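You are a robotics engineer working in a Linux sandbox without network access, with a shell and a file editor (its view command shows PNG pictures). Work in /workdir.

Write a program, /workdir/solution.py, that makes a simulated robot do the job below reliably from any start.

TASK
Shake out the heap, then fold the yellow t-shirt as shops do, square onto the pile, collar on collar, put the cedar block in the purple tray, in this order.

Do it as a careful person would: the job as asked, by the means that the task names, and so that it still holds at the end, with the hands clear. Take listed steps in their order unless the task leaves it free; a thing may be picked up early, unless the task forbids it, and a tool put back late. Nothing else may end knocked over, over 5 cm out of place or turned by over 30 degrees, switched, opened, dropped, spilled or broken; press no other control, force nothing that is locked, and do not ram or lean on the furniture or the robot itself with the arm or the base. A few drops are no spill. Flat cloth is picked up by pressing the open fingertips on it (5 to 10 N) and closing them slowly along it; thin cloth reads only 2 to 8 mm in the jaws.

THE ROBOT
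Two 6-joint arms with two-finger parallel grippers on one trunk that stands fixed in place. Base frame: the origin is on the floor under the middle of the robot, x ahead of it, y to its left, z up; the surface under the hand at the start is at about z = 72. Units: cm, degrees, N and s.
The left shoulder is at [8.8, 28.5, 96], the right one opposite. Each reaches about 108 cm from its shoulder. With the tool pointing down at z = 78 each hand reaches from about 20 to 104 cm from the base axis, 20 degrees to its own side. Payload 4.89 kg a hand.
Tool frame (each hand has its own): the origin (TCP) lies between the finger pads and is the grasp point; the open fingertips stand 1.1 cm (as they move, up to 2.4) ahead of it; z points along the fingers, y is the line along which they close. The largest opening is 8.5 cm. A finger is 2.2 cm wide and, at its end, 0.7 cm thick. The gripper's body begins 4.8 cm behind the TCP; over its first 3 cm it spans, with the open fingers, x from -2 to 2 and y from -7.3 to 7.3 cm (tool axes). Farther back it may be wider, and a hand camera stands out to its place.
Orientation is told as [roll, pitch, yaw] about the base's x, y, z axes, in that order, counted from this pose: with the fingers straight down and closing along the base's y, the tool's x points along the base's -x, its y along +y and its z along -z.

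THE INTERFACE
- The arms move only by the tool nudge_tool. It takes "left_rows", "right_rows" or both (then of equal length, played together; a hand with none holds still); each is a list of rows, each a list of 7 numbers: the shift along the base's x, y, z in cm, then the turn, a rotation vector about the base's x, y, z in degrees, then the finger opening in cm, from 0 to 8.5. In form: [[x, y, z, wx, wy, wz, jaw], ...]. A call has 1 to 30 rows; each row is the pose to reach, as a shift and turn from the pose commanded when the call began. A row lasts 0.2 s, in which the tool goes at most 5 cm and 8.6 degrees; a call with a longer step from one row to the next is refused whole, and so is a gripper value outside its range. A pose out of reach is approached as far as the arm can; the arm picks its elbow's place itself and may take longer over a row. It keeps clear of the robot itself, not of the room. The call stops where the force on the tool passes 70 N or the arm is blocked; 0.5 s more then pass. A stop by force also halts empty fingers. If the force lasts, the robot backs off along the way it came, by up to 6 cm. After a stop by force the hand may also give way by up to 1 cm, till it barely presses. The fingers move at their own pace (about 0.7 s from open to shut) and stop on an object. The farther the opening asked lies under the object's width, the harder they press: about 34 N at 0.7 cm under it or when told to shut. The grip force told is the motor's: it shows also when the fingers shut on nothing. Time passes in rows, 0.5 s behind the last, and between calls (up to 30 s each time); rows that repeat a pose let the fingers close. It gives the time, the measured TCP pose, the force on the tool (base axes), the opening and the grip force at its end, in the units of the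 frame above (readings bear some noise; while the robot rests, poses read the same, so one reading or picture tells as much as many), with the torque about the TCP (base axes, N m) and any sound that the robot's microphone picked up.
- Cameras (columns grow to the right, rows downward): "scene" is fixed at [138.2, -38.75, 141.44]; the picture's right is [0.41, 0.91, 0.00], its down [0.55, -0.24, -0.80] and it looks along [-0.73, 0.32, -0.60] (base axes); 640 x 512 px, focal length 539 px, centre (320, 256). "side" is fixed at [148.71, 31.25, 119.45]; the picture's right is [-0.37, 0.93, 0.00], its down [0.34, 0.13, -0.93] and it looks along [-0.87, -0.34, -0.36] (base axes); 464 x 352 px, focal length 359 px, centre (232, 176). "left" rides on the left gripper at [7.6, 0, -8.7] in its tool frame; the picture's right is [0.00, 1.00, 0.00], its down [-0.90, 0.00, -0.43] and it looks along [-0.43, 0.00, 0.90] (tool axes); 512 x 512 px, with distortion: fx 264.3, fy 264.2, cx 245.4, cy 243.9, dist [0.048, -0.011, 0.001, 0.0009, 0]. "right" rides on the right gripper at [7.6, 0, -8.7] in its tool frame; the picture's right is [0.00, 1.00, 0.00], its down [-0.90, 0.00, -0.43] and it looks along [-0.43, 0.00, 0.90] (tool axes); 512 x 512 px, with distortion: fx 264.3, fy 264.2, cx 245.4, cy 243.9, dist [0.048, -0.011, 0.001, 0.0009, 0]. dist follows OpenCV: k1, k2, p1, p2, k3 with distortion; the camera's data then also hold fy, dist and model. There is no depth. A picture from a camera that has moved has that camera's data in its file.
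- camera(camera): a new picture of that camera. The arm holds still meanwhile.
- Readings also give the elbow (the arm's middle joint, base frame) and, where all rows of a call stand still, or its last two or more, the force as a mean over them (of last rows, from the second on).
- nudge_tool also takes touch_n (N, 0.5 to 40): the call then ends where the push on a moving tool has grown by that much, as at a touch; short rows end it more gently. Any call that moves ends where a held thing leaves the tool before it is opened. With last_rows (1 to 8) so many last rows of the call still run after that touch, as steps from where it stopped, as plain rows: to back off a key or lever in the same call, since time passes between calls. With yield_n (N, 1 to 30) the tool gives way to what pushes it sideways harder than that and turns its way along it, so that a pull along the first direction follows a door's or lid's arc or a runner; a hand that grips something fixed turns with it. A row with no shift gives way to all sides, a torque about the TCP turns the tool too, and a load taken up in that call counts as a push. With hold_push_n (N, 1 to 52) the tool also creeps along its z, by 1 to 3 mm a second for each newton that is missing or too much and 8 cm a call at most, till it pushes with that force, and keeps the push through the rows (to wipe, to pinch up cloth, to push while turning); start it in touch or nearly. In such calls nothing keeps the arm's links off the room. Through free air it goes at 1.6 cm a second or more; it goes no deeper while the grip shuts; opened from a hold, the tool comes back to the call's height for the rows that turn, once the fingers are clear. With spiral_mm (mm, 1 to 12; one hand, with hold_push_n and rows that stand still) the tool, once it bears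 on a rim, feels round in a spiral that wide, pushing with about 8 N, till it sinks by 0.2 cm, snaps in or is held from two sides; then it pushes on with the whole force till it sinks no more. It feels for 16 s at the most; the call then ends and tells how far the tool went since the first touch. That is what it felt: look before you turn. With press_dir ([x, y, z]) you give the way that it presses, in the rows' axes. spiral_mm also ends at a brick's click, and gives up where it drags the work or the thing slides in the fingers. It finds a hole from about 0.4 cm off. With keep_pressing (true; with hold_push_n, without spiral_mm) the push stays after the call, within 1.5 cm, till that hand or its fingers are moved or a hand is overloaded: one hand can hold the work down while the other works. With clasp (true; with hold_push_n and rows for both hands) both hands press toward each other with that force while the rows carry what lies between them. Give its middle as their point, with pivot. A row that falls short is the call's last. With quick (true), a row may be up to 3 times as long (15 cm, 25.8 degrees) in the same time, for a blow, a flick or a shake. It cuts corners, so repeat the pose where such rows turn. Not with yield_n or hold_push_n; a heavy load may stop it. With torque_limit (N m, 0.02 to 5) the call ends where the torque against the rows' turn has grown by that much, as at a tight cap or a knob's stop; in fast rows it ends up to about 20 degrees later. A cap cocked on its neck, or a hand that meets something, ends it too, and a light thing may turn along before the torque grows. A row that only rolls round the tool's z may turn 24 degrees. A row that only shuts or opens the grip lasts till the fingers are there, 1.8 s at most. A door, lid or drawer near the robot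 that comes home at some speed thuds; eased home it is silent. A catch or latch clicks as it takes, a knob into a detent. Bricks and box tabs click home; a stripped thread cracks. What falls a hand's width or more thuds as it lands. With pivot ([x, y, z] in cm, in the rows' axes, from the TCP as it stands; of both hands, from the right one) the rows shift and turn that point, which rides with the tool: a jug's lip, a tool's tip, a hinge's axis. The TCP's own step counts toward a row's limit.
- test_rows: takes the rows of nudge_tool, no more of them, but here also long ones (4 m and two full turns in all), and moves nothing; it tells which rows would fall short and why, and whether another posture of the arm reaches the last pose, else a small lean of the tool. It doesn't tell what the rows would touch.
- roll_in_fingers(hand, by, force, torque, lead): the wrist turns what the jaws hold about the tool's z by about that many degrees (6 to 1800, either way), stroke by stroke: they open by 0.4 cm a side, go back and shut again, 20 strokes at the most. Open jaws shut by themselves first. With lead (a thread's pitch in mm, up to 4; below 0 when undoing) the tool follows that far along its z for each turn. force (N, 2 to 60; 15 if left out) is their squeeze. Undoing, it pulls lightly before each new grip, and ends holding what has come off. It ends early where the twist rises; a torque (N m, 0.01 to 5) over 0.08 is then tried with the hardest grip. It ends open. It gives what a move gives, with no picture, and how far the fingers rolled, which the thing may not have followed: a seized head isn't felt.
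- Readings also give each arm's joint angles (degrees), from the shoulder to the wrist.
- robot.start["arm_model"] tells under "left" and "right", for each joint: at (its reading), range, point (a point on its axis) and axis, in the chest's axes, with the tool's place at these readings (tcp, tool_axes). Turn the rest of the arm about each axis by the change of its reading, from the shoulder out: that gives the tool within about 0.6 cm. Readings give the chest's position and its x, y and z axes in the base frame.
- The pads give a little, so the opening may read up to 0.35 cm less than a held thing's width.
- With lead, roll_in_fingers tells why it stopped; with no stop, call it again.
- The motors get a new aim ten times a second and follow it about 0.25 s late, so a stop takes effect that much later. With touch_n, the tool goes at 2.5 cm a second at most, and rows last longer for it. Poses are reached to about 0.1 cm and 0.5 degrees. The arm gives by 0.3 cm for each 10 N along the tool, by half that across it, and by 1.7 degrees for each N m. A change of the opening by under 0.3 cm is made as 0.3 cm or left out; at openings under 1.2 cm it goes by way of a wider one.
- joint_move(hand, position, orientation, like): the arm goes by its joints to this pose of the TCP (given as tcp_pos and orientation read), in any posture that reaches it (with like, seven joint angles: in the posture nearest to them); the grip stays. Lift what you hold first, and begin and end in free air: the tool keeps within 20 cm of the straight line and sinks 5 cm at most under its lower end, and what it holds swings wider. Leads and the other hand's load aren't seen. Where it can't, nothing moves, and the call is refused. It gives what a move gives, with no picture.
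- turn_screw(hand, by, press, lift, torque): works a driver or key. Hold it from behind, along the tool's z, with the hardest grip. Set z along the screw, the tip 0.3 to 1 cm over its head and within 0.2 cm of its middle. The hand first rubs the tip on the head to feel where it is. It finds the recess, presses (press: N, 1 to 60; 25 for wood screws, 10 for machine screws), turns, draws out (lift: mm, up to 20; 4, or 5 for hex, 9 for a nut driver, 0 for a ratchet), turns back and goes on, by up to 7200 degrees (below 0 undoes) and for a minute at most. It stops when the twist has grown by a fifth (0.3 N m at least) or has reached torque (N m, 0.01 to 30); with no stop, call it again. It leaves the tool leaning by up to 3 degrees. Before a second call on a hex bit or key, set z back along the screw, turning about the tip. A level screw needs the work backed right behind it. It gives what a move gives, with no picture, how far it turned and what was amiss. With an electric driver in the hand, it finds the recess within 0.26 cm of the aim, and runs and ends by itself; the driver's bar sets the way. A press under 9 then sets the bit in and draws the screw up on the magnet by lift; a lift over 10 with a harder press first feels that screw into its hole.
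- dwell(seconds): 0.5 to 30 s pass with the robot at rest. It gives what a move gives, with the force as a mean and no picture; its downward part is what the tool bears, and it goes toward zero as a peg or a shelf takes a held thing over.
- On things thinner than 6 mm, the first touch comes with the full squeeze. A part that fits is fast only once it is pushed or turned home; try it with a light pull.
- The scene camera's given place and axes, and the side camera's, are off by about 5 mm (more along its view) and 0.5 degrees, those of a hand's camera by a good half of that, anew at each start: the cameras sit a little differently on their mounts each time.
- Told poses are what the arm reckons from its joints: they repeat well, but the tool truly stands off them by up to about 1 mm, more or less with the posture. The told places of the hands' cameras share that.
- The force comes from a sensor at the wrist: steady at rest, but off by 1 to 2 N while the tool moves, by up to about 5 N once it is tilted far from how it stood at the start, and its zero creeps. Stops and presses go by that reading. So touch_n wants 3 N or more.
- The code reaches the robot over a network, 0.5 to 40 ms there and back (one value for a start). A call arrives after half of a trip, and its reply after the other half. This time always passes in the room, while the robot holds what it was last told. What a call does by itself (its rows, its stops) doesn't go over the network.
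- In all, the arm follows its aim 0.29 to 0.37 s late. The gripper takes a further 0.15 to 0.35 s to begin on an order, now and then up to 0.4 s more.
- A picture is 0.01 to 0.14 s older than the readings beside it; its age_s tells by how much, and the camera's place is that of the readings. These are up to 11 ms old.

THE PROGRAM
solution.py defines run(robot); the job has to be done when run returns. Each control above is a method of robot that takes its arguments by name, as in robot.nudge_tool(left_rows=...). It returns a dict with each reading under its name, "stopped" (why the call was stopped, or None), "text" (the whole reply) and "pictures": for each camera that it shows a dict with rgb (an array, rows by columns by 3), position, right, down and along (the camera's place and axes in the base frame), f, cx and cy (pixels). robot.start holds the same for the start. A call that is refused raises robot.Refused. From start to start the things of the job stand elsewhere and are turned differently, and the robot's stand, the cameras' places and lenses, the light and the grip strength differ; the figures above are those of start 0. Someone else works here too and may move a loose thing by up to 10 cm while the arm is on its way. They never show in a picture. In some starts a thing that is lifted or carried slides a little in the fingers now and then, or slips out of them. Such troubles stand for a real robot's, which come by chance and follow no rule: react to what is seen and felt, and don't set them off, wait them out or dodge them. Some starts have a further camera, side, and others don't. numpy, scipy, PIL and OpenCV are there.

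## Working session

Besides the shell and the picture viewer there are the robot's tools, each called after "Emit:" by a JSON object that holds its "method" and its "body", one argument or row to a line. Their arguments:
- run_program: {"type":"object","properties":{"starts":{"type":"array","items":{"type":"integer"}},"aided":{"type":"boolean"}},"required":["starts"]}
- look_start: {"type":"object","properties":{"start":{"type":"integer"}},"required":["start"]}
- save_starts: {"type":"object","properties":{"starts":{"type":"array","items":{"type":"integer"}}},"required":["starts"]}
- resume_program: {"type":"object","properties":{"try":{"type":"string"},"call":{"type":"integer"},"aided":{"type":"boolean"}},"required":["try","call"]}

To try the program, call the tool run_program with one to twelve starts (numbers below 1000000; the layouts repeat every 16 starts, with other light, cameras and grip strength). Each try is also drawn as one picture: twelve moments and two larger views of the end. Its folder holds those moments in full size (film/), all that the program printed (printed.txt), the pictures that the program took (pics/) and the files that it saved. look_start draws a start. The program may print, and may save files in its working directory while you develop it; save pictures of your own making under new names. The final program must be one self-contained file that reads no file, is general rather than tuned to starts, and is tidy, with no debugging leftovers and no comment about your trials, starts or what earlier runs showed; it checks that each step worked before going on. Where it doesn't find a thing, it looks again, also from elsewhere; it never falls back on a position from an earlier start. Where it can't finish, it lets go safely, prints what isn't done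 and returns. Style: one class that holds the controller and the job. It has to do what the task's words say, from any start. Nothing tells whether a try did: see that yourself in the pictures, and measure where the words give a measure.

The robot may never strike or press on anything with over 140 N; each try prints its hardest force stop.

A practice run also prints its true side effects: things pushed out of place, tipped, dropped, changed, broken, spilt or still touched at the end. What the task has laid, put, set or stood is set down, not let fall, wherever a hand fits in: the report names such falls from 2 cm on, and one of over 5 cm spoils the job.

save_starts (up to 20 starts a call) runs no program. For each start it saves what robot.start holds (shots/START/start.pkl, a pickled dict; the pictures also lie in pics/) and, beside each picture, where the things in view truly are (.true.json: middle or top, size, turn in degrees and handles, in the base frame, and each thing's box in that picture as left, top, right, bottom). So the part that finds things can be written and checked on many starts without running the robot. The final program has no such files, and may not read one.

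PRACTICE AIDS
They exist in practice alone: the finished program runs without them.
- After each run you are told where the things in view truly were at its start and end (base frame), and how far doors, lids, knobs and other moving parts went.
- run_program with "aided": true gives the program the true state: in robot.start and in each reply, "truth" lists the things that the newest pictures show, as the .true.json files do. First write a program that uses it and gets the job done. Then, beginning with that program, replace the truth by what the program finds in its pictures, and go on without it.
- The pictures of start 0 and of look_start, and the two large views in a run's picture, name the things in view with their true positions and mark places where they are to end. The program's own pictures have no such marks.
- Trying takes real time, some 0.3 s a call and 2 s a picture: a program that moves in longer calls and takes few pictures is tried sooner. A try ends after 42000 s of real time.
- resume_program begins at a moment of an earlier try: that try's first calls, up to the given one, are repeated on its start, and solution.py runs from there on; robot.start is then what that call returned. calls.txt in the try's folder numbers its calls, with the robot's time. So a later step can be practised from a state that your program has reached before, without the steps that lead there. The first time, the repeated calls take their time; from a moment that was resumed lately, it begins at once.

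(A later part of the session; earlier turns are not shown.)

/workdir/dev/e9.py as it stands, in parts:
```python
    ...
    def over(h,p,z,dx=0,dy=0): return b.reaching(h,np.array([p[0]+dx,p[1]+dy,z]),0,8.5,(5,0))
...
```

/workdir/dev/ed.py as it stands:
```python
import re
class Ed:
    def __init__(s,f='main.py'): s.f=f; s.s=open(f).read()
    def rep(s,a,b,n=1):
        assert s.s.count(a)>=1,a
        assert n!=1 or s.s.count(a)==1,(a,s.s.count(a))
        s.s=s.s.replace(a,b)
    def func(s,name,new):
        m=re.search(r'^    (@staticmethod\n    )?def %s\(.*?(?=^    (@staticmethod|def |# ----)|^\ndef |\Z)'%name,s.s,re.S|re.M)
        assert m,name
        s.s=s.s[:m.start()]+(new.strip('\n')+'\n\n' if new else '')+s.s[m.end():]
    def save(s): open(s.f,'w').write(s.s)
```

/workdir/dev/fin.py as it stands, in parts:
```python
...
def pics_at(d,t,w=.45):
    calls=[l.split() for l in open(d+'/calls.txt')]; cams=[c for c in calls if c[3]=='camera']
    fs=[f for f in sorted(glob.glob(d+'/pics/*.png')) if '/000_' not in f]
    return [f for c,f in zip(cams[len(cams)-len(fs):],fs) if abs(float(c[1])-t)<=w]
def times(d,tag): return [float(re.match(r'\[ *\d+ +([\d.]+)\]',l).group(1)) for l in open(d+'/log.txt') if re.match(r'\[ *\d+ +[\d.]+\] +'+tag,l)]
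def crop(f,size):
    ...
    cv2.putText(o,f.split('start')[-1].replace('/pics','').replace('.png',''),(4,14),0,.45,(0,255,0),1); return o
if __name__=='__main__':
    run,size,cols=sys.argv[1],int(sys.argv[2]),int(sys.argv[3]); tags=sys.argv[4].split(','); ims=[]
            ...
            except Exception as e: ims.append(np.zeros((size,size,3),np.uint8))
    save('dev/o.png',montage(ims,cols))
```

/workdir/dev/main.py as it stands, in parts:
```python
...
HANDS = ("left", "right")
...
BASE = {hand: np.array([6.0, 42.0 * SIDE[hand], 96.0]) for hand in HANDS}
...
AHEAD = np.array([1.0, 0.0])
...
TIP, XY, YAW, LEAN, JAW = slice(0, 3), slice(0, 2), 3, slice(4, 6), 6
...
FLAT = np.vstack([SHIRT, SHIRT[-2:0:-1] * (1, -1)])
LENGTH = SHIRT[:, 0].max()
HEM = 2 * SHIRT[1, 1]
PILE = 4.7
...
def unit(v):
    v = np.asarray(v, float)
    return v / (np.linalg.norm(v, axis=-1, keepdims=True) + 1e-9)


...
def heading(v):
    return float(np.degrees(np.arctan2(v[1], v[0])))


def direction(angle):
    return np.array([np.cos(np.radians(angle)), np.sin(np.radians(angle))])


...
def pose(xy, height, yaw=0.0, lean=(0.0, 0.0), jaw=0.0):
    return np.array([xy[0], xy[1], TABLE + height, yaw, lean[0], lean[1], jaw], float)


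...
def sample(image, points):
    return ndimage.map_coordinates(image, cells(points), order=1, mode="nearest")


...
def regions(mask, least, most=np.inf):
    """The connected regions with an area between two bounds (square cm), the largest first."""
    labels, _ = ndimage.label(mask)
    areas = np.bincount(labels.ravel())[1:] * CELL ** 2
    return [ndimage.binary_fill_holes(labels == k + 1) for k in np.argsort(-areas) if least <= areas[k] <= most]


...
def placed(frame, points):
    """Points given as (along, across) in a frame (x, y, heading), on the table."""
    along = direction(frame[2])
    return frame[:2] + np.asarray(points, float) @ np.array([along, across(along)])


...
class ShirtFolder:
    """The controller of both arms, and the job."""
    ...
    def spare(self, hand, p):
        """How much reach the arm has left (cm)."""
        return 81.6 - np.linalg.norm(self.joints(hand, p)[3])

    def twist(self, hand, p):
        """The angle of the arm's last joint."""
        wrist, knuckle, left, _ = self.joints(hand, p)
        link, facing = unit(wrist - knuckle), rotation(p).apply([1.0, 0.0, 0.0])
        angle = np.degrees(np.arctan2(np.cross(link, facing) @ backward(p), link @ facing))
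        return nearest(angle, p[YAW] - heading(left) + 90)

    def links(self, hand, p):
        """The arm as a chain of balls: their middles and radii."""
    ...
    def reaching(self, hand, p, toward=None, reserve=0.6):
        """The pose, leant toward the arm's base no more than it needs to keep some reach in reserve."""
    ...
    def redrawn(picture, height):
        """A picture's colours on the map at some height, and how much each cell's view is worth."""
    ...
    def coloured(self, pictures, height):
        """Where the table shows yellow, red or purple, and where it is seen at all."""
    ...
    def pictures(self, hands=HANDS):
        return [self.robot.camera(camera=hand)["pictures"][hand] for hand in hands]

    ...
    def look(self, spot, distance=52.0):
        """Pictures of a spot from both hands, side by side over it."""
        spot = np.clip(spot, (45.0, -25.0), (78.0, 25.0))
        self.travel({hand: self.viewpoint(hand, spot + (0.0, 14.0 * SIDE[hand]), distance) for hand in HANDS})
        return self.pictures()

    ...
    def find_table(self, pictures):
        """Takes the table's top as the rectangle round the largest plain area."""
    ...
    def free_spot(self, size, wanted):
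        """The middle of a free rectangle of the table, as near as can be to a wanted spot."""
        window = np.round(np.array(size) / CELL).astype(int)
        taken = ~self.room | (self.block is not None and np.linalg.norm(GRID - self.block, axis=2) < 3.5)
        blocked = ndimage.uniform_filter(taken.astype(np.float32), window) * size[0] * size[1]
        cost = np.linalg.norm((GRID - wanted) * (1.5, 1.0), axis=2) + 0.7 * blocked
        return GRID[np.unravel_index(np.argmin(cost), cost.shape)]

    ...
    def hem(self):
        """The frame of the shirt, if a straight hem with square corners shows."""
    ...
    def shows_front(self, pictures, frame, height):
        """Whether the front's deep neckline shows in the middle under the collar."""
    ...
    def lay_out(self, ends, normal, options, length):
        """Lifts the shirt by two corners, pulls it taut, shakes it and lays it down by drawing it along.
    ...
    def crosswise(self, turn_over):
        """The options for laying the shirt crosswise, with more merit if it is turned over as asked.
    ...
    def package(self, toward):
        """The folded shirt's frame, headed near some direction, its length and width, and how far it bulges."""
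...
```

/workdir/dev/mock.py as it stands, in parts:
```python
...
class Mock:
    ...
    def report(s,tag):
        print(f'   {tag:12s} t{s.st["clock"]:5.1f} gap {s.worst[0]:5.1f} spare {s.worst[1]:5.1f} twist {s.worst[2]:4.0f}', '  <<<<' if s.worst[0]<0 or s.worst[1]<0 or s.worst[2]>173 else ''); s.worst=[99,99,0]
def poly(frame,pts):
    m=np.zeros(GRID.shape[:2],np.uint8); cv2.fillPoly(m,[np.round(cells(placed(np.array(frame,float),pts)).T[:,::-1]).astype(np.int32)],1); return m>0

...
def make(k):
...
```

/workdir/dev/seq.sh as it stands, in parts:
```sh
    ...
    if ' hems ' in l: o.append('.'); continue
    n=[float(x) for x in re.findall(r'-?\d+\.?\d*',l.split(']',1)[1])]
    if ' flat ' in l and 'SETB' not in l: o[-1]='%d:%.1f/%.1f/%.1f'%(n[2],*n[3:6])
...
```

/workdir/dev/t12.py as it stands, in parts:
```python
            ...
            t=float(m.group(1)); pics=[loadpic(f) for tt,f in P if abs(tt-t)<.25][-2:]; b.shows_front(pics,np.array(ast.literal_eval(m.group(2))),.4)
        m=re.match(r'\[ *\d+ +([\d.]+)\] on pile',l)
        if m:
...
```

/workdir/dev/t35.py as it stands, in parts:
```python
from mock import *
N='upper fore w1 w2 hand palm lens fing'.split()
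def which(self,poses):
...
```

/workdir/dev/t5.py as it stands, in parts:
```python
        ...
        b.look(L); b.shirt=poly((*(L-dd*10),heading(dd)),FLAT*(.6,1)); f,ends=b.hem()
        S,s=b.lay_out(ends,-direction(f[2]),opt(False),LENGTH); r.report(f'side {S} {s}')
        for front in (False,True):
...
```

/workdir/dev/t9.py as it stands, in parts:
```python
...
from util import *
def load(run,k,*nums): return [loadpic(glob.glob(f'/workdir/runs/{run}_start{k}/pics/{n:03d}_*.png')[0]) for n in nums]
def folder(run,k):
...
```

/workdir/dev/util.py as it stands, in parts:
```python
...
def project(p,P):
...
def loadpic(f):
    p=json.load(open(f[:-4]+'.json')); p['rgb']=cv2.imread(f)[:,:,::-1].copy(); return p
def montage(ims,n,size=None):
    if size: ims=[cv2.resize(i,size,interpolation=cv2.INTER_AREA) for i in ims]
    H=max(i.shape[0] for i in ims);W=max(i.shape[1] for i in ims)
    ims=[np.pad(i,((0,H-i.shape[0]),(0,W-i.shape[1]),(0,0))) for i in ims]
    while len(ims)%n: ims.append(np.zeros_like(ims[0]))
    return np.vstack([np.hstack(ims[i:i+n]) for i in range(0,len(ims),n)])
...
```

```bash
cd /workdir/dev && cat > e48.py <<'EOF'
from ed import Ed
e=Ed()
e.rep("leant[LEAN] = 68.0 * toward","leant[LEAN] = min(68.0, 70.0 + (p[2] - BASE[hand][2]) / 2) * toward")
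e.rep('''    def way_to_pile(''','''    def lacking(self, hand, spot, height):
        """How much reach the arm lacks for a spot over the pile (cm)."""
        return max(0.0, 0.35 - self.spare(hand, self.reaching(hand, pose(placed(self.pile, spot), PILE + height))))

    def way_to_pile(''')
e.rep('''        Where the reach of the hand from the far side ends, both set the collar down a little aside or let go early.
''','''        If the hand from the far side can't reach the collar's place, both set it down a little aside. If it can't
        reach the fold's, both let go early, and so they begin ahead by what they would still have drawn.
''')
e.rep('''        short, touch = np.zeros(2), placed(self.pile, (begin, spots[far][1]))
        while self.spare(far, self.reaching(far, pose(touch + short, PILE + hang + 2.0))) < 0.3:
            short += 0.2 * unit(BASE[far][:2] - touch)
        self.note('short', short, 'spots\'''','''        short = self.lacking(far, (begin, spots[far][1]), hang + 2.0) * unit(BASE[far][:2] - self.pile[:2])
        ahead = self.lacking(far, (end + 1.0, spots[far][1]), 2.4) * np.array([-0.7, 0.35 * np.sign(spots[far][1])])
        self.note('short', short, ahead, 'spots\'''')
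e.rep("placed(self.pile, [(begin, spot[1]), (end, spot[1])]) + [short, short / 2]","placed(self.pile, ahead + [(begin, spot[1]), (end, spot[1])]) + [short, short / 2]")
e.rep("if self.spare(far, p) > 0.3)","if self.spare(far, p) > 0.2)")
e.save()
EOF
python e48.py; for k in 210 211 217 221; do python t5.py $k | grep "short\|open\|margin\|carry\|<<<" | sed -n '1,2p;9,14p'; done
cat > t37.py <<'EOF'
from mock import *
N='upper fore w1 w2 hand palm lens fing'.split()
def which(self,poses):
    (p, r), (q, s) = (self.links(hand, poses[hand]) for hand in HANDS)
    D=np.linalg.norm(p[:, None] - q[None], axis=2) - r[:, None] - s[None]; i,j=np.unravel_index(D.argmin(),D.shape)
    return round(D.min(),1),N[i//12],N[j//12]
for k in map(int,sys.argv[1:]):
    r,b=make(k); b.note=lambda *a:print('     ',*a) if a[0]=='plans' else None
    L=b.free_spot((46, 52), (65, 0))
    real=b.easiest
    def m(g,w):
        o=real(g,w); W={h:[o[1][h][0]]+o[2][h] for h in HANDS}
        G=[which(b,{'left':l,'right':rr}) for l,rr in zip(*W.values())]; i=np.argmin([g[0] for g in G])
        print('   margin %.1f'%o[0],i,G[i],'spare',[round(min(b.spare(h,p) for p in W[h]),1) for h in HANDS],'twist',[round(max(abs(b.twist(h,p)) for p in W[h])) for h in HANDS],W['left'][i][:6],W['right'][i][:6],W['left'][-1][:2],W['right'][-1][:2])
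        return o
    b.easiest=m
    print([(round(o[0],1),*o[1:]) for o in b.crosswise(True)])
    b.look(L); b.shirt=poly((60,-12.6,89),FLAT); f,ends=b.hem(); print(f,ends)
    S,s=b.lay_out(ends,-direction(f[2]),b.crosswise(True),LENGTH); r.report(f'side {S} {s}')
EOF
python t37.py 209
```

```text
      short [-0.  0.] [-0. -0.] spots [ 8.2 -7.5] [8.2 7.5] [ 64.4   7.5  72.9 -90.   -5.5  25.    5. ]
      open 25 [[ -0.   25. ]
      margin [4.3 4.3 4.3 4.3]
   carry        t312.9 gap   4.3 spare   0.4 twist  110 
      short [-0.8 -1.7] [-0. -0.] spots [8.2 7.5] [ 8.2 -7.5] [ 65.6  -7.5  72.9  90.    5.5 -25.    5. ]
      open 25 [[-34.5 -56. ]
      margin [-2.4 -0.7  2.7  4.3]
   carry        t314.7 gap   2.1 spare   0.6 twist  114 
      short [-0.  0.] [-1.4 -0.7] spots [ 8.2 -7.5] [8.2 7.5] [ 64.4   7.5  72.9 -90.   -5.5  25.    5. ]
      open 21 [[ -4.2  27.4]
      margin [7.6 7.6 7.6 7.6]
   carry        t311.9 gap   7.0 spare   0.4 twist  109 
      short [-0. -0.] [-0. -0.] spots [8.2 7.5] [ 8.2 -7.5] [ 68.8  -7.5  72.9  90.    5.5 -25.    5. ]
      open 25 [[-30.4 -49.1]
      margin [1.7 3.8 4.3 4.3]
   carry        t314.7 gap   3.0 spare   0.6 twist  113 
   start        t  1.9 gap  33.5 spare  25.8 twist   22 
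[(np.float64(-7.4), array([69.8, -6. ]), array([0., 1.]), False), (np.float64(0.8), array([69.8, -8. ]), array([0., 1.]), True), (np.float64(-2.3), array([60. ,  9.8]), array([-0.2,  1. ]), True), (np.float64(-7.0), array([60. ,  9.8]), array([ 0., -1.]), False), (np.float64(1.0), array([60. ,  9.8]), array([ 0., -1.]), True), (np.float64(-0.3), array([60. ,  9.8]), array([-0.2, -1. ]), True)]
[ 59.9 -12.4  88.9] [[ 44.6 -12.1]
 [ 75.3 -12.7]]
   margin -3.7 1 (np.float64(-3.7), 'w2', 'upper') spare [np.float64(6.6), np.float64(0.8)] twist [59, 69] [ 43.9 -12.1  96.  -10.  -19.7  -5.8] [ 75.9 -12.7  96.    7.5  17.7  -7. ] [53.8 11.4] [85.8 11.4]
   margin -3.7 1 (np.float64(-3.7), 'w2', 'upper') spare [np.float64(9.9), np.float64(0.7)] twist [61, 71] [ 43.9 -12.1  96.  -10.  -19.7  -5.8] [ 75.9 -12.7  96.    7.5  17.7  -7. ] [40.  25.1] [71.2 32.3]
   margin 5.9 2 (np.float64(5.9), 'w2', 'w1') spare [np.float64(13.7), np.float64(3.0)] twist [50, 29] [ 44.5  -1.1 119.  -45.3   0.    0. ] [ 75.5  -1.5 119.   42.3 -14.6  -8.5] [44.5 -9.6] [75.5 -9.7]
   margin -3.7 1 (np.float64(-3.7), 'w2', 'upper') spare [np.float64(6.6), np.float64(0.8)] twist [59, 69] [ 43.9 -12.1  96.  -10.  -19.7  -5.8] [ 75.9 -12.7  96.    7.5  17.7  -7. ] [53.8 11.4] [85.8 11.4]
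   margin -3.7 1 (np.float64(-3.7), 'w2', 'upper') spare [np.float64(9.9), np.float64(0.7)] twist [61, 71] [ 43.9 -12.1  96.  -10.  -19.7  -5.8] [ 75.9 -12.7  96.    7.5  17.7  -7. ] [40.  25.1] [71.2 32.3]
   margin 5.9 2 (np.float64(5.9), 'w2', 'w1') spare [np.float64(13.7), np.float64(3.0)] twist [50, 29] [ 44.5  -1.1 119.  -45.3   0.    0. ] [ 75.5  -1.5 119.   42.3 -14.6  -8.5] [44.5 -9.6] [75.5 -9.7]
   margin -3.7 9 (np.float64(-3.7), 'upper', 'hand') spare [np.float64(0.6), np.float64(18.6)] twist [72, 67] [ 85.8  11.4  73.2 -43.1  20.8  25.4] [ 53.8  11.4  73.2  44.5 -24.5  25. ] [85.8 11.4] [53.8 11.4]
   margin -1.6 9 (np.float64(-1.6), 'upper', 'w1') spare [np.float64(2.7), np.float64(14.5)] twist [72, 67] [ 71.2  32.3  73.2 -30.1  17.5  30.3] [ 40.   25.1  73.2  57.5 -29.5  18.8] [71.2 32.3] [40.  25.1]
   margin 2.2 5 (np.float64(2.2), 'upper', 'w1') spare [np.float64(2.6), np.float64(4.5)] twist [72, 113] [ 75.5  28.  108.1  43.    0.    0. ] [ 44.5  28.  108.1 135.5  -3.8  -7. ] [75.5 -9.7] [44.5 -9.6]
   margin -3.7 9 (np.float64(-3.7), 'upper', 'hand') spare [np.float64(0.6), np.float64(18.6)] twist [72, 67] [ 85.8  11.4  73.2 -43.1  20.8  25.4] [ 53.8  11.4  73.2  44.5 -24.5  25. ] [85.8 11.4] [53.8 11.4]
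   margin -1.6 9 (np.float64(-1.6), 'upper', 'w1') spare [np.float64(2.7), np.float64(14.5)] twist [72, 67] [ 71.2  32.3  73.2 -30.1  17.5  30.3] [ 40.   25.1  73.2  57.5 -29.5  18.8] [71.2 32.3] [40.  25.1]
   margin 2.2 5 (np.float64(2.2), 'upper', 'w1') spare [np.float64(2.6), np.float64(4.5)] twist [72, 113] [ 75.5  28.  108.1  43.    0.    0. ] [ 44.5  28.  108.1 135.5  -3.8  -7. ] [75.5 -9.7] [44.5 -9.6]
      plans [-10.3 -13.5  -0.4 -10.3 -13.5  -0.4 -10.4  -7.3  -0.5 -10.4  -7.3  -0.5]
   side [60.   9.8] [ 0. -1.] t 26.0 gap   2.1 spare   2.4 twist   50 
```

```bash
cd /workdir/dev && cat > e49.py <<'EOF'
from ed import Ed
e=Ed()
e.rep("if self.spare(far, p) > 0.2)\n        self.note('open'","if self.spare(far, p) > 0.25)\n        self.note('open'")
e.rep("np.array([-0.7, 0.35 * np.sign","np.array([-0.7, 0.4 * np.sign")
e.rep('''                options = [(6.5, self.free_spot((46, 45), (65, 0)), wanted, False)] if spread and not front else []
                spot, drawn = self.lay_out(ends, -direction(frame[2]), options + self.crosswise(front), LENGTH)
''','''                options = self.crosswise(front) + (self.lengthwise(wanted, front) if spread else [])
                spot, drawn = self.lay_out(ends, -direction(frame[2]), options, LENGTH)
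''')
e.rep('''    def edge_at(''','''    def lengthwise(self, wanted, turn_over):
        """The options for laying the shirt lengthwise: the last lay, or a way round if it has to be turned over."""
        middle = self.free_spot((46, 45), (65, 0))
        if not turn_over:
            return [(6.5, middle, wanted, False)]
        return [(2.0 * flip - 6.5, middle, way, flip) for way in (-wanted, wanted) for flip in (True, False)]

    def edge_at(''')
e.save()
EOF
python e49.py
cat > t38.py <<'EOF'
from mock import *
for k in map(int,sys.argv[1:]):
    r,b=make(k); P=[]; b.note=lambda *a:P.append(a[1]) if a[0]=='plans' else None
    L=b.free_spot((46, 45), (65, 0)); wanted = AHEAD * np.sign(direction(b.pile[2])[0]); print(k,wanted)
    for _,S,s,_ in [o for o in b.crosswise(False) if not o[3]]+[(0,L,AHEAD,0),(0,L,-AHEAD,0)]:
        b.look(S); b.shirt=poly((*(S+s*21.4),heading(-s)),FLAT); f,ends=b.hem(); r.worst=[99,99,0]
        M,d=b.lay_out(ends,-direction(f[2]),b.crosswise(True)+b.lengthwise(wanted,True),LENGTH); r.report(f'{S} {s} -> {M} {d} {P[-1].max():.1f} lean {np.linalg.norm(b.aim["left"][LEAN]):.0f}')
EOF
python t38.py 208 209 210 211 212 213 218 221
```

```text
   start        t  2.3 gap  33.5 spare  22.3 twist   22 
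208 [-1. -0.]
   [60.  -1.8] [0. 1.] -> [60.  8.] [ 0. -1.] 7.4 lean 18 t 25.6 gap   3.6 spare   0.6 twist   60 
   [60.  6.] [ 0. -1.] -> [60.  -1.8] [-0.2  1. ] 5.3 lean 18 t 49.9 gap   2.9 spare   1.0 twist   74 
   [65.  0.] [1. 0.] -> [57.5  8. ] [-0.2 -1. ] 5.3 lean 18 t 76.6 gap   5.0 spare   2.3 twist  147 
   [65.  0.] [-1. -0.] -> [65.  0.] [1. 0.] 2.1 lean 17 t101.5 gap  13.1 spare   0.7 twist  117 
   start        t  1.9 gap  33.5 spare  25.8 twist   22 
209 [1. 0.]
   [69.8 -6. ] [0. 1.] -> [60.   9.8] [ 0. -1.] 7.6 lean 18 t 26.7 gap   2.0 spare   0.6 twist   62 
   [60.   9.8] [ 0. -1.] -> [65.   8.8] [-1. -0.] 1.2 lean 18 t 52.2 gap   3.9 spare   1.3 twist  111 
   [65.   8.8] [1. 0.] -> [60.   9.8] [-0.2 -1. ] 5.5 lean 18 t 80.3 gap   6.7 spare   1.6 twist  152 
   [65.   8.8] [-1. -0.] -> [65.   8.8] [1. 0.] 2.1 lean 18 t105.6 gap  13.1 spare   0.7 twist  133 
   start        t  2.1 gap  33.5 spare  25.2 twist   22 
210 [-1. -0.]
   [59.8 -2.2] [0. 1.] -> [60.  8.] [ 0. -1.] 7.4 lean 18 t 25.4 gap   3.9 spare   0.6 twist   61 
   [60.  6.] [ 0. -1.] -> [60. -2.] [-0.2  1. ] 5.4 lean 18 t 49.7 gap   3.0 spare   1.0 twist   74 
   [65.  0.] [1. 0.] -> [60.  8.] [-0.2 -1. ] 5.3 lean 18 t 76.4 gap   5.8 spare   2.2 twist  147 
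   [65.  0.] [-1. -0.] -> [65.  0.] [1. 0.] 2.1 lean 17 t101.3 gap  13.1 spare   0.7 twist  117 
   start        t  1.9 gap  33.5 spare  22.9 twist   22 
211 [1. 0.]
   [60. -6.] [0. 1.] -> [62.2  8. ] [-0.2 -1. ] 6.0 lean 18 t 25.6 gap   3.9 spare   1.0 twist   75 
   [60.  6.] [ 0. -1.] -> [62.2 -8. ] [-0.2  1. ] 6.0 lean 18 t 49.7 gap   3.9 spare   1.0 twist   74 
   [65.  0.] [1. 0.] -> [62.2 -8. ] [-0.2  1. ] 5.3 lean 18 t 76.2 gap   6.7 spare   2.3 twist  143 
   [65.  0.] [-1. -0.] -> [65.  0.] [1. 0.] 2.1 lean 17 t101.1 gap  13.1 spare   0.7 twist  117 
   start        t  2.1 gap  33.5 spare  25.8 twist   22 
212 [1. 0.]
   [60.   1.2] [0. 1.] -> [60.   7.8] [ 0. -1.] 7.4 lean 18 t 26.3 gap   2.5 spare   0.6 twist   60 
   [60.  6.] [ 0. -1.] -> [60.   1.2] [-0.2  1. ] 3.8 lean 18 t 50.6 gap   1.7 spare   1.0 twist   74 
   [65.   0.2] [1. 0.] -> [60.   7.8] [-0.2 -1. ] 5.3 lean 18 t 77.3 gap   5.6 spare   2.3 twist  147 
   [65.   0.2] [-1. -0.] -> [65.   0.2] [1. 0.] 2.1 lean 17 t102.2 gap  13.1 spare   0.7 twist  117 
   start        t  2.3 gap  33.5 spare  22.6 twist   22 
213 [-1. -0.]
   [59.5  2.8] [0. 1.] -> [60.  8.] [ 0. -1.] 7.4 lean 18 t 26.5 gap   3.9 spare   0.6 twist   54 
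   [60.  6.] [ 0. -1.] -> [60.  3.] [-0.2  1. ] 1.9 lean 18 t 50.8 gap   1.2 spare   1.0 twist   74 
   [65.   2.2] [1. 0.] -> [60.  8.] [-0.2 -1. ] 5.3 lean 18 t 77.5 gap   5.8 spare   2.2 twist  148 
   [65.   2.2] [-1. -0.] -> [65.   2.2] [1. 0.] 2.1 lean 18 t102.4 gap  13.1 spare   0.7 twist  119 
   start        t  2.1 gap  33.5 spare  25.4 twist   22 
218 [1. 0.]
   [65. -6.] [0. 1.] -> [68.8 -3. ] [-0.2 -1. ] 4.9 lean 18 t 25.8 gap   3.2 spare   0.5 twist   63 
   [65. -3.] [ 0. -1.] -> [65. -6.] [0. 1.] 3.4 lean 18 t 50.6 gap   1.2 spare   0.5 twist   53 
   [70.5 -2. ] [1. 0.] -> [68.8 -6. ] [-0.2  1. ] 5.1 lean 18 t 77.3 gap   6.3 spare   0.7 twist  144 
   [70.5 -2. ] [-1. -0.] -> [70.5 -2. ] [1. 0.] 2.1 lean 13 t102.2 gap  13.1 spare   0.7 twist  121 
   start        t  1.7 gap  33.5 spare  26.3 twist   22 
221 [1. 0.]
   [62.8 -6. ] [0. 1.] -> [60.  13.5] [-0.2 -1. ] 6.5 lean 18 t 25.6 gap   3.2 spare   0.5 twist   75 
   [62.8  6. ] [ 0. -1.] -> [66.5 -8. ] [-0.2  1. ] 6.0 lean 18 t 49.7 gap   3.2 spare   0.5 twist   75 
   [68.2  0. ] [1. 0.] -> [60.  13.5] [-0.2 -1. ] 5.9 lean 18 t 76.4 gap   8.9 spare   1.3 twist  146 
   [68.2  0. ] [-1. -0.] -> [68.2  0. ] [1. 0.] 2.1 lean 15 t101.3 gap  13.1 spare   0.6 twist  118 
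```

```bash
cd /workdir/dev && cat t18.py | head -40; cat util.py
```

```text
from mock import *
from util import *
ims=[]
for k in map(int,sys.argv[2:]):
    d=f'/workdir/runs/{sys.argv[1]}_start{k}'
    fs=[f for f in sorted(glob.glob(d+'/pics/*.png')) if '000_' not in f]
    pics=[loadpic(f) for f in fs[:4]]
    r=Mock(k%16); b=ShirtFolder(r)
    ok=b.find_table(pics); t=GRID[b.table]; print(k,ok,t.min(0),t.max(0), b.chart(pics), b.pile)
    for p in pics:
        rgb,w=b.redrawn(p,0); tones=rgb[b.table&(w>0)]; m=np.median(tones,0); print('  ',m,np.log(m[::2]/m[1]).round(2).tolist(), len(tones))
    m=b.coloured(pics,1.5); red,blue,light=b.tints(pics,1.5)
    v=np.zeros((*GRID.shape[:2],3),np.uint8); v[b.table]=90; v[m['yellow']]=(255,255,0); v[m['red']]=(255,0,0); v[m['purple']]=(160,0,255)
    t=np.clip(np.dstack([red*200+128,np.nan_to_num(light)*100+128,blue*200+128]),0,255).astype(np.uint8)
    ims+=[cv2.resize(p['rgb'],(400,400)) for p in pics[:2]]+[cv2.resize(x[::-1,::-1].copy(),(624,400)) for x in (v,t)]
save('o.png',np.vstack([np.hstack(ims[i:i+4]) for i in range(0,len(ims),4)]))
import pickle,cv2,numpy as np,json,glob,os
def project(p,P):
    d=np.asarray(P,float)-np.asarray(p['position'])
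    z=d@np.asarray(p['along']); x=d@np.asarray(p['right'])/z; y=d@np.asarray(p['down'])/z
    if 'dist' in p:
        k1,k2,p1,p2,k3=p['dist']; r=x*x+y*y; g=1+k1*r+k2*r*r+k3*r**3
        x,y=x*g+2*p1*x*y+p2*(r+2*x*x), y*g+p1*(r+2*y*y)+2*p2*x*y
        z=np.where(r>2.5,-1,z)
    u=x*p['f']+p['cx']; v=y*p.get('fy',p['f'])+p['cy']
    return np.stack([np.where(z>0,u,-1),np.where(z>0,v,-1)],-1)
def ortho(p,z=72,x0=20,x1=135,y0=-80,y1=90,res=0.25):
    xs=np.arange(x1,x0,-res); ys=np.arange(y1,y0,-res)
    X,Y=np.meshgrid(xs,ys,indexing='ij')
    uv=project(p,np.stack([X,Y,np.full_like(X,z)],-1)).astype(np.float32)
    return cv2.remap(p['rgb'],uv[...,0],uv[...,1],cv2.INTER_CUBIC)
def grid(im,x1,y1,res,step=10):
    im=im.copy();H,W=im.shape[:2]
    for x in range(0,200,step):
        r=int((x1-x)/res)
        if 0<=r<H: cv2.line(im,(0,r),(8,r),(0,255,0),1); cv2.putText(im,str(x),(10,r+4),0,.35,(0,255,0),1)
    for y in range(-200,200,step):
        c=int((y1-y)/res)
        if 0<=c<W: cv2.line(im,(c,0),(c,8),(0,255,0),1); cv2.putText(im,str(y),(c-8,20),0,.35,(0,255,0),1)
    return im
def loadpic(f):
    p=json.load(open(f[:-4]+'.json')); p['rgb']=cv2.imread(f)[:,:,::-1].copy(); return p
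def montage(ims,n,size=None):
    if size: ims=[cv2.resize(i,size,interpolation=cv2.INTER_AREA) for i in ims]
    H=max(i.shape[0] for i in ims);W=max(i.shape[1] for i in ims)
    ims=[np.pad(i,((0,H-i.shape[0]),(0,W-i.shape[1]),(0,0))) for i in ims]
    while len(ims)%n: ims.append(np.zeros_like(ims[0]))
    return np.vstack([np.hstack(ims[i:i+n]) for i in range(0,len(ims),n)])
def save(f,im): cv2.imwrite(f,np.ascontiguousarray(im[:,:,::-1]))
```

```bash
cd /workdir && cat > dev/t39.py <<'EOF'
import sys; sys.path.insert(0,'/workdir/dev')
from mock import *
from fin import *
def score(b,pictures,frame,height,tops,deeps):
    window = np.dstack(np.meshgrid(np.arange(LENGTH - 11, LENGTH, 0.1), np.arange(-8, 8, 0.1), indexing="ij"))
    angles = np.radians(np.linspace(-60, 60, 25))
    P=[(top,deep,half,shift) for top in tops for deep in deeps for half in (4.5, 5.0, 5.5, 6.0) for shift in np.arange(-2.4, 2.5, 0.4)]
    arcs = np.array([(11 - top - deep * np.cos(angles), 8 + shift + half * np.sin(angles)) for top,deep,half,shift in P])
    light = sample(np.log(b.redrawn(pictures[0], height)[0][..., :2].sum(2)), placed(frame, window))
    groove = ndimage.gaussian_filter(light, 7.0) - ndimage.gaussian_filter(light, 1.5)
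    d=np.percentile(ndimage.map_coordinates(groove, 10 * arcs.swapaxes(0, 1), order=1), 35, axis=1)
    im=np.dstack([np.clip(128-groove*1200,0,255).astype(np.uint8)]*3)
    for u,v in (10*arcs[d.argmax()].T[::3]).astype(int): im[min(u,109),min(v,159)]=(255,0,0)
    return round(d.max()*1000),np.array(P[d.argmax()]),im
ims=[]
for d in sorted(glob.glob('runs/02[56]_start*')):
    k=int(d.split('start')[1]); r=Mock(k%16); b=ShirtFolder(r)
    fs=[f for f in sorted(glob.glob(d+'/pics/*.png')) if '000_' not in f]
    b.find_table([loadpic(f) for f in fs[:4]])
    n=[float(x) for x in re.findall(r'-?\d+\.?\d*',[l for l in open(d+'/log.txt') if '] pile' in l][-1].split(']',1)[1])]; b.pile=np.array(n[:3])
    for t in times(d,'on pile'):
        p=[loadpic(pics_at(d,t)[0])]
        b.shirt=regions(b.coloured(p, PILE + 1.2)["yellow"], 120.0)[0]
        frame,size,_=b.package(direction(b.pile[2])); f=np.append(placed(frame, (size[0] / 2 - LENGTH, 0.0)), frame[2])
        s,P,im=score(b,p,f,PILE+1.6,np.arange(-1.6,4.3,.2),(4.1,4.6,5.1,5.6))
        print(k,t,b.shows_front(p,f,PILE+1.6),s,P); cv2.putText(im,f'{k} {s}',(2,12),0,.4,(0,255,0),1); ims.append(im)
save('dev/o.png',cv2.resize(montage(ims,9),None,fx=1.3,fy=1.3))
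EOF
python dev/t39.py
```

```text
1604 200.4 True 77 [-1.6  4.1  4.5 -1.6]
1604 431.1 True 62 [-1.6  4.1  5.   0.4]
304 197.7 True 48 [-0.8  5.6  5.5 -1.6]
305 199.9 True 53 [ 0.8  4.1  5.5 -0. ]
306 195.1 True 70 [-0.2  4.6  5.  -0.4]
306 1042.0 True 72 [1.2 4.1 4.5 0.4]
307 184.9 True 48 [2.  4.1 4.5 1.6]
309 199.4 True 102 [-1.2  5.6  4.5  0.4]
310 197.4 True 60 [-0.2  5.6  5.5 -2. ]
311 201.1 True 56 [ 0.2  5.1  5.5 -0. ]
313 202.3 False 76 [-1.4  4.6  6.  -0.8]
313 217.6 True 57 [-0.2  4.1  5.  -0.4]
316 201.6 True 76 [1.  5.6 5.5 0.8]
317 204.6 True 61 [ 1.4  4.1  5.  -0. ]
329 188.1 False 71 [-0.8  4.6  5.  -2.4]
329 203.0 False 80 [-0.2  5.6  5.  -2.4]
329 218.5 True 73 [ 1.2  5.1  4.5 -2.4]
1601 199.1 True 42 [0.8 4.6 5.5 0.4]
1601 1099.5 True 49 [ 0.6  4.1  5.5 -0. ]
1603 187.0 True 75 [1.  5.1 5.  0.8]
1603 428.1 True 135 [-1.2  4.1  4.5  1.2]
1605 203.0 True 63 [ 1.8  4.6  5.  -1.6]
1605 507.0 True 51 [ 0.2  4.1  5.  -2. ]
1609 199.9 False 57 [-0.4  4.1  5.  -2. ]
1609 214.7 False 69 [ 0.2  4.1  4.5 -2.4]
1609 579.7 False 73 [-1.6  4.6  5.  -2. ]
1609 596.1 True 64 [ 0.2  4.1  4.5 -2. ]
1609 611.4 True 54 [ 1.   4.1  4.5 -1.6]
1609 943.3 False 55 [ 0.8  4.1  4.5 -2. ]
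1609 1144.2 True 54 [-0.4  4.6  5.  -0.8]
1609 1160.5 True 64 [-1.6  5.6  4.5 -1.2]
1612 200.9 True 71 [ 0.4  5.6  5.5 -1.2]
1612 660.9 True 73 [-1.6  5.6  4.5 -0. ]
1614 204.8 True 90 [-1.2  4.1  5.  -0. ]
1614 788.2 True 54 [2.  4.1 4.5 0.4]
320 199.2 True 58 [-0.6  5.6  5.5  0.4]
322 199.5 True 93 [-1.4  5.6  4.5 -0.8]
324 195.5 True 59 [-0.2  4.6  5.5 -2. ]
328 205.8 True 99 [-0.8  5.1  4.5 -0.8]
331 202.5 True 61 [ 0.4  4.1  5.5 -1.2]
335 200.9 True 59 [ 0.4  4.6  5.5 -0.8]
```

View /workdir/dev/o.png

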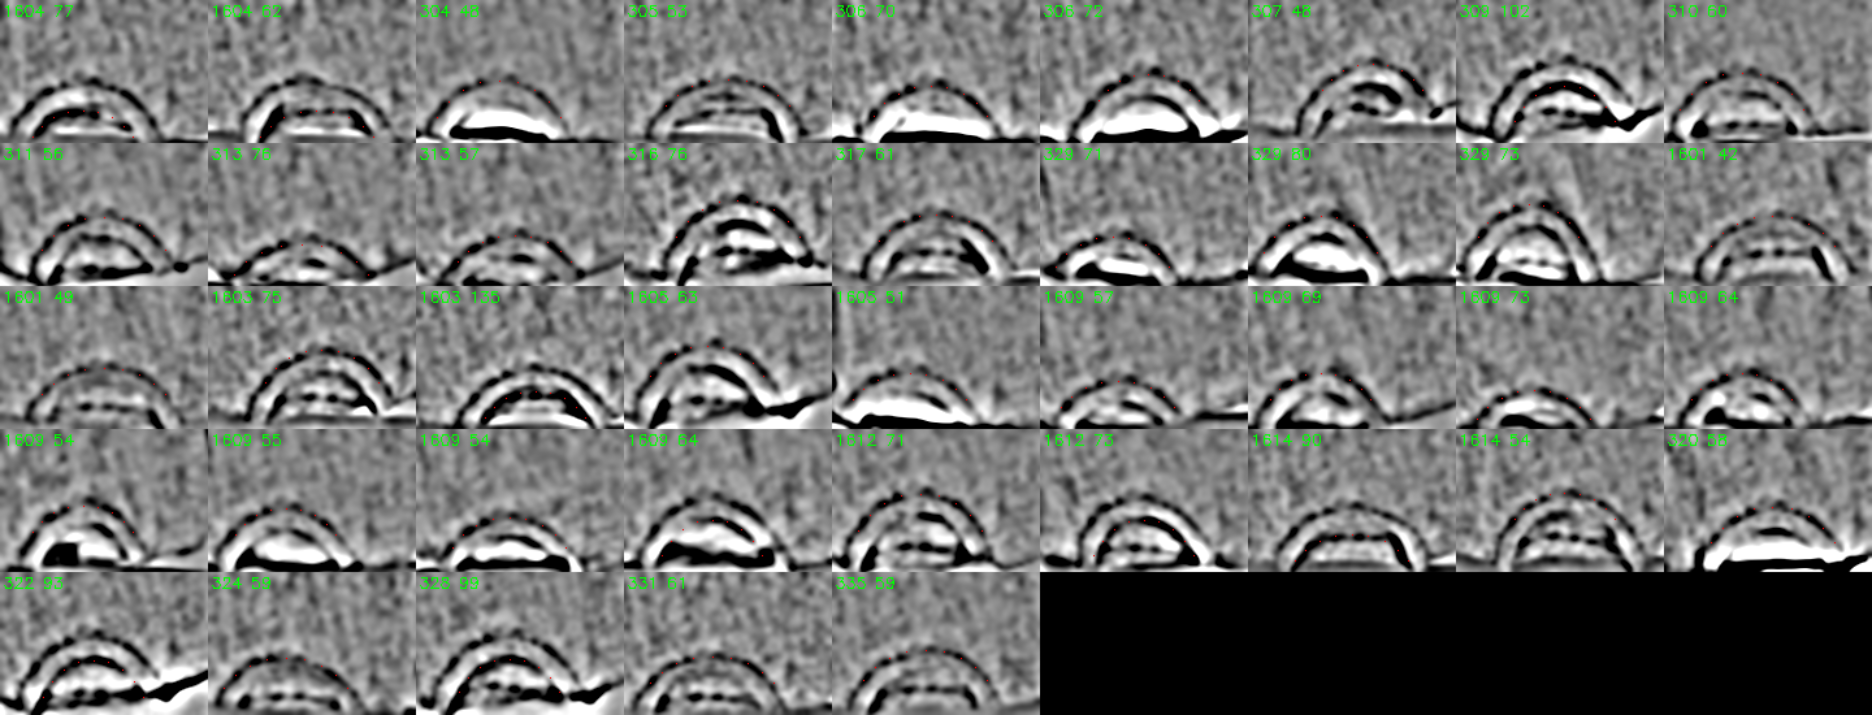

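```bash
cd /workdir && cat > dev/t40.py <<'EOF'
import sys; sys.path.insert(0,'/workdir/dev')
from mock import *
from fin import *
def nums(l): return [float(x) for x in re.findall(r'-?\d+\.?\d*',l.split(']',1)[1])]
def clock(l): return float(re.match(r'\[ *\d+ +([\d.]+)\]',l).group(1))
def view(pics,frame,h,a0=12,a1=48,w=23,res=.125):
    A,B=np.meshgrid(np.arange(a1,a0,-res),np.arange(w,-w,-res),indexing='ij'); P=placed(np.array(frame),np.dstack([A,B])); P=np.dstack([P,np.full(A.shape,72+h)])
    p=min(pics,key=lambda p:np.linalg.norm(np.array(p['position'][:2])-P[40,184,:2]))
    uv=project(p,P).astype(np.float32); im=cv2.remap(p['rgb'],uv[...,0],uv[...,1],cv2.INTER_CUBIC)
    for y in (-8.85,0,8.85): im[::6,int((w-y)/res)]=(0,0,255)
    return im
if __name__=='__main__':
  ims=[]
  for a in sys.argv[1:]:
    run,k,i=(a.split(':')+['0'])[:3]; d=f'runs/{run}_start{k}'; L=open(d+'/log.txt').read().split('\n')
    j=[n for n,l in enumerate(L) if 'SIDES' in l][int(i)]
    fl=[l for l in L[:j] if '] flat ' in l][-1]; s=[l for l in L[:j] if '] side ' in l][-2:]; hm=[l for l in L[j:] if '] HEM' in l][0]
    op=[l for l in L[j:] if '] on pile' in l][0]; pl=nums([l for l in L[j:] if '] pile' in l][0])[:3]
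    for l,f,h in ((fl,nums(fl)[:3],.4),(s[0],nums(s[0])[:3],.7),(s[1],nums(s[1])[:3],.7),(hm,nums(s[1])[:3],1.5),(op,[*placed(np.array(pl),(11.4-42.8,0)),pl[2]],6.2)):
        ims.append(view([loadpic(x) for x in pics_at(d,clock(l)) if 'left' in x or 'right' in x],f,h)); cv2.putText(ims[-1],a,(2,12),0,.4,(0,255,0),1)
  save('dev/o.png',montage(ims,5))
EOF
python dev/t40.py 026:1609:0 026:1609:2 025:329 025:310 026:324
```

```text
(no output)
```

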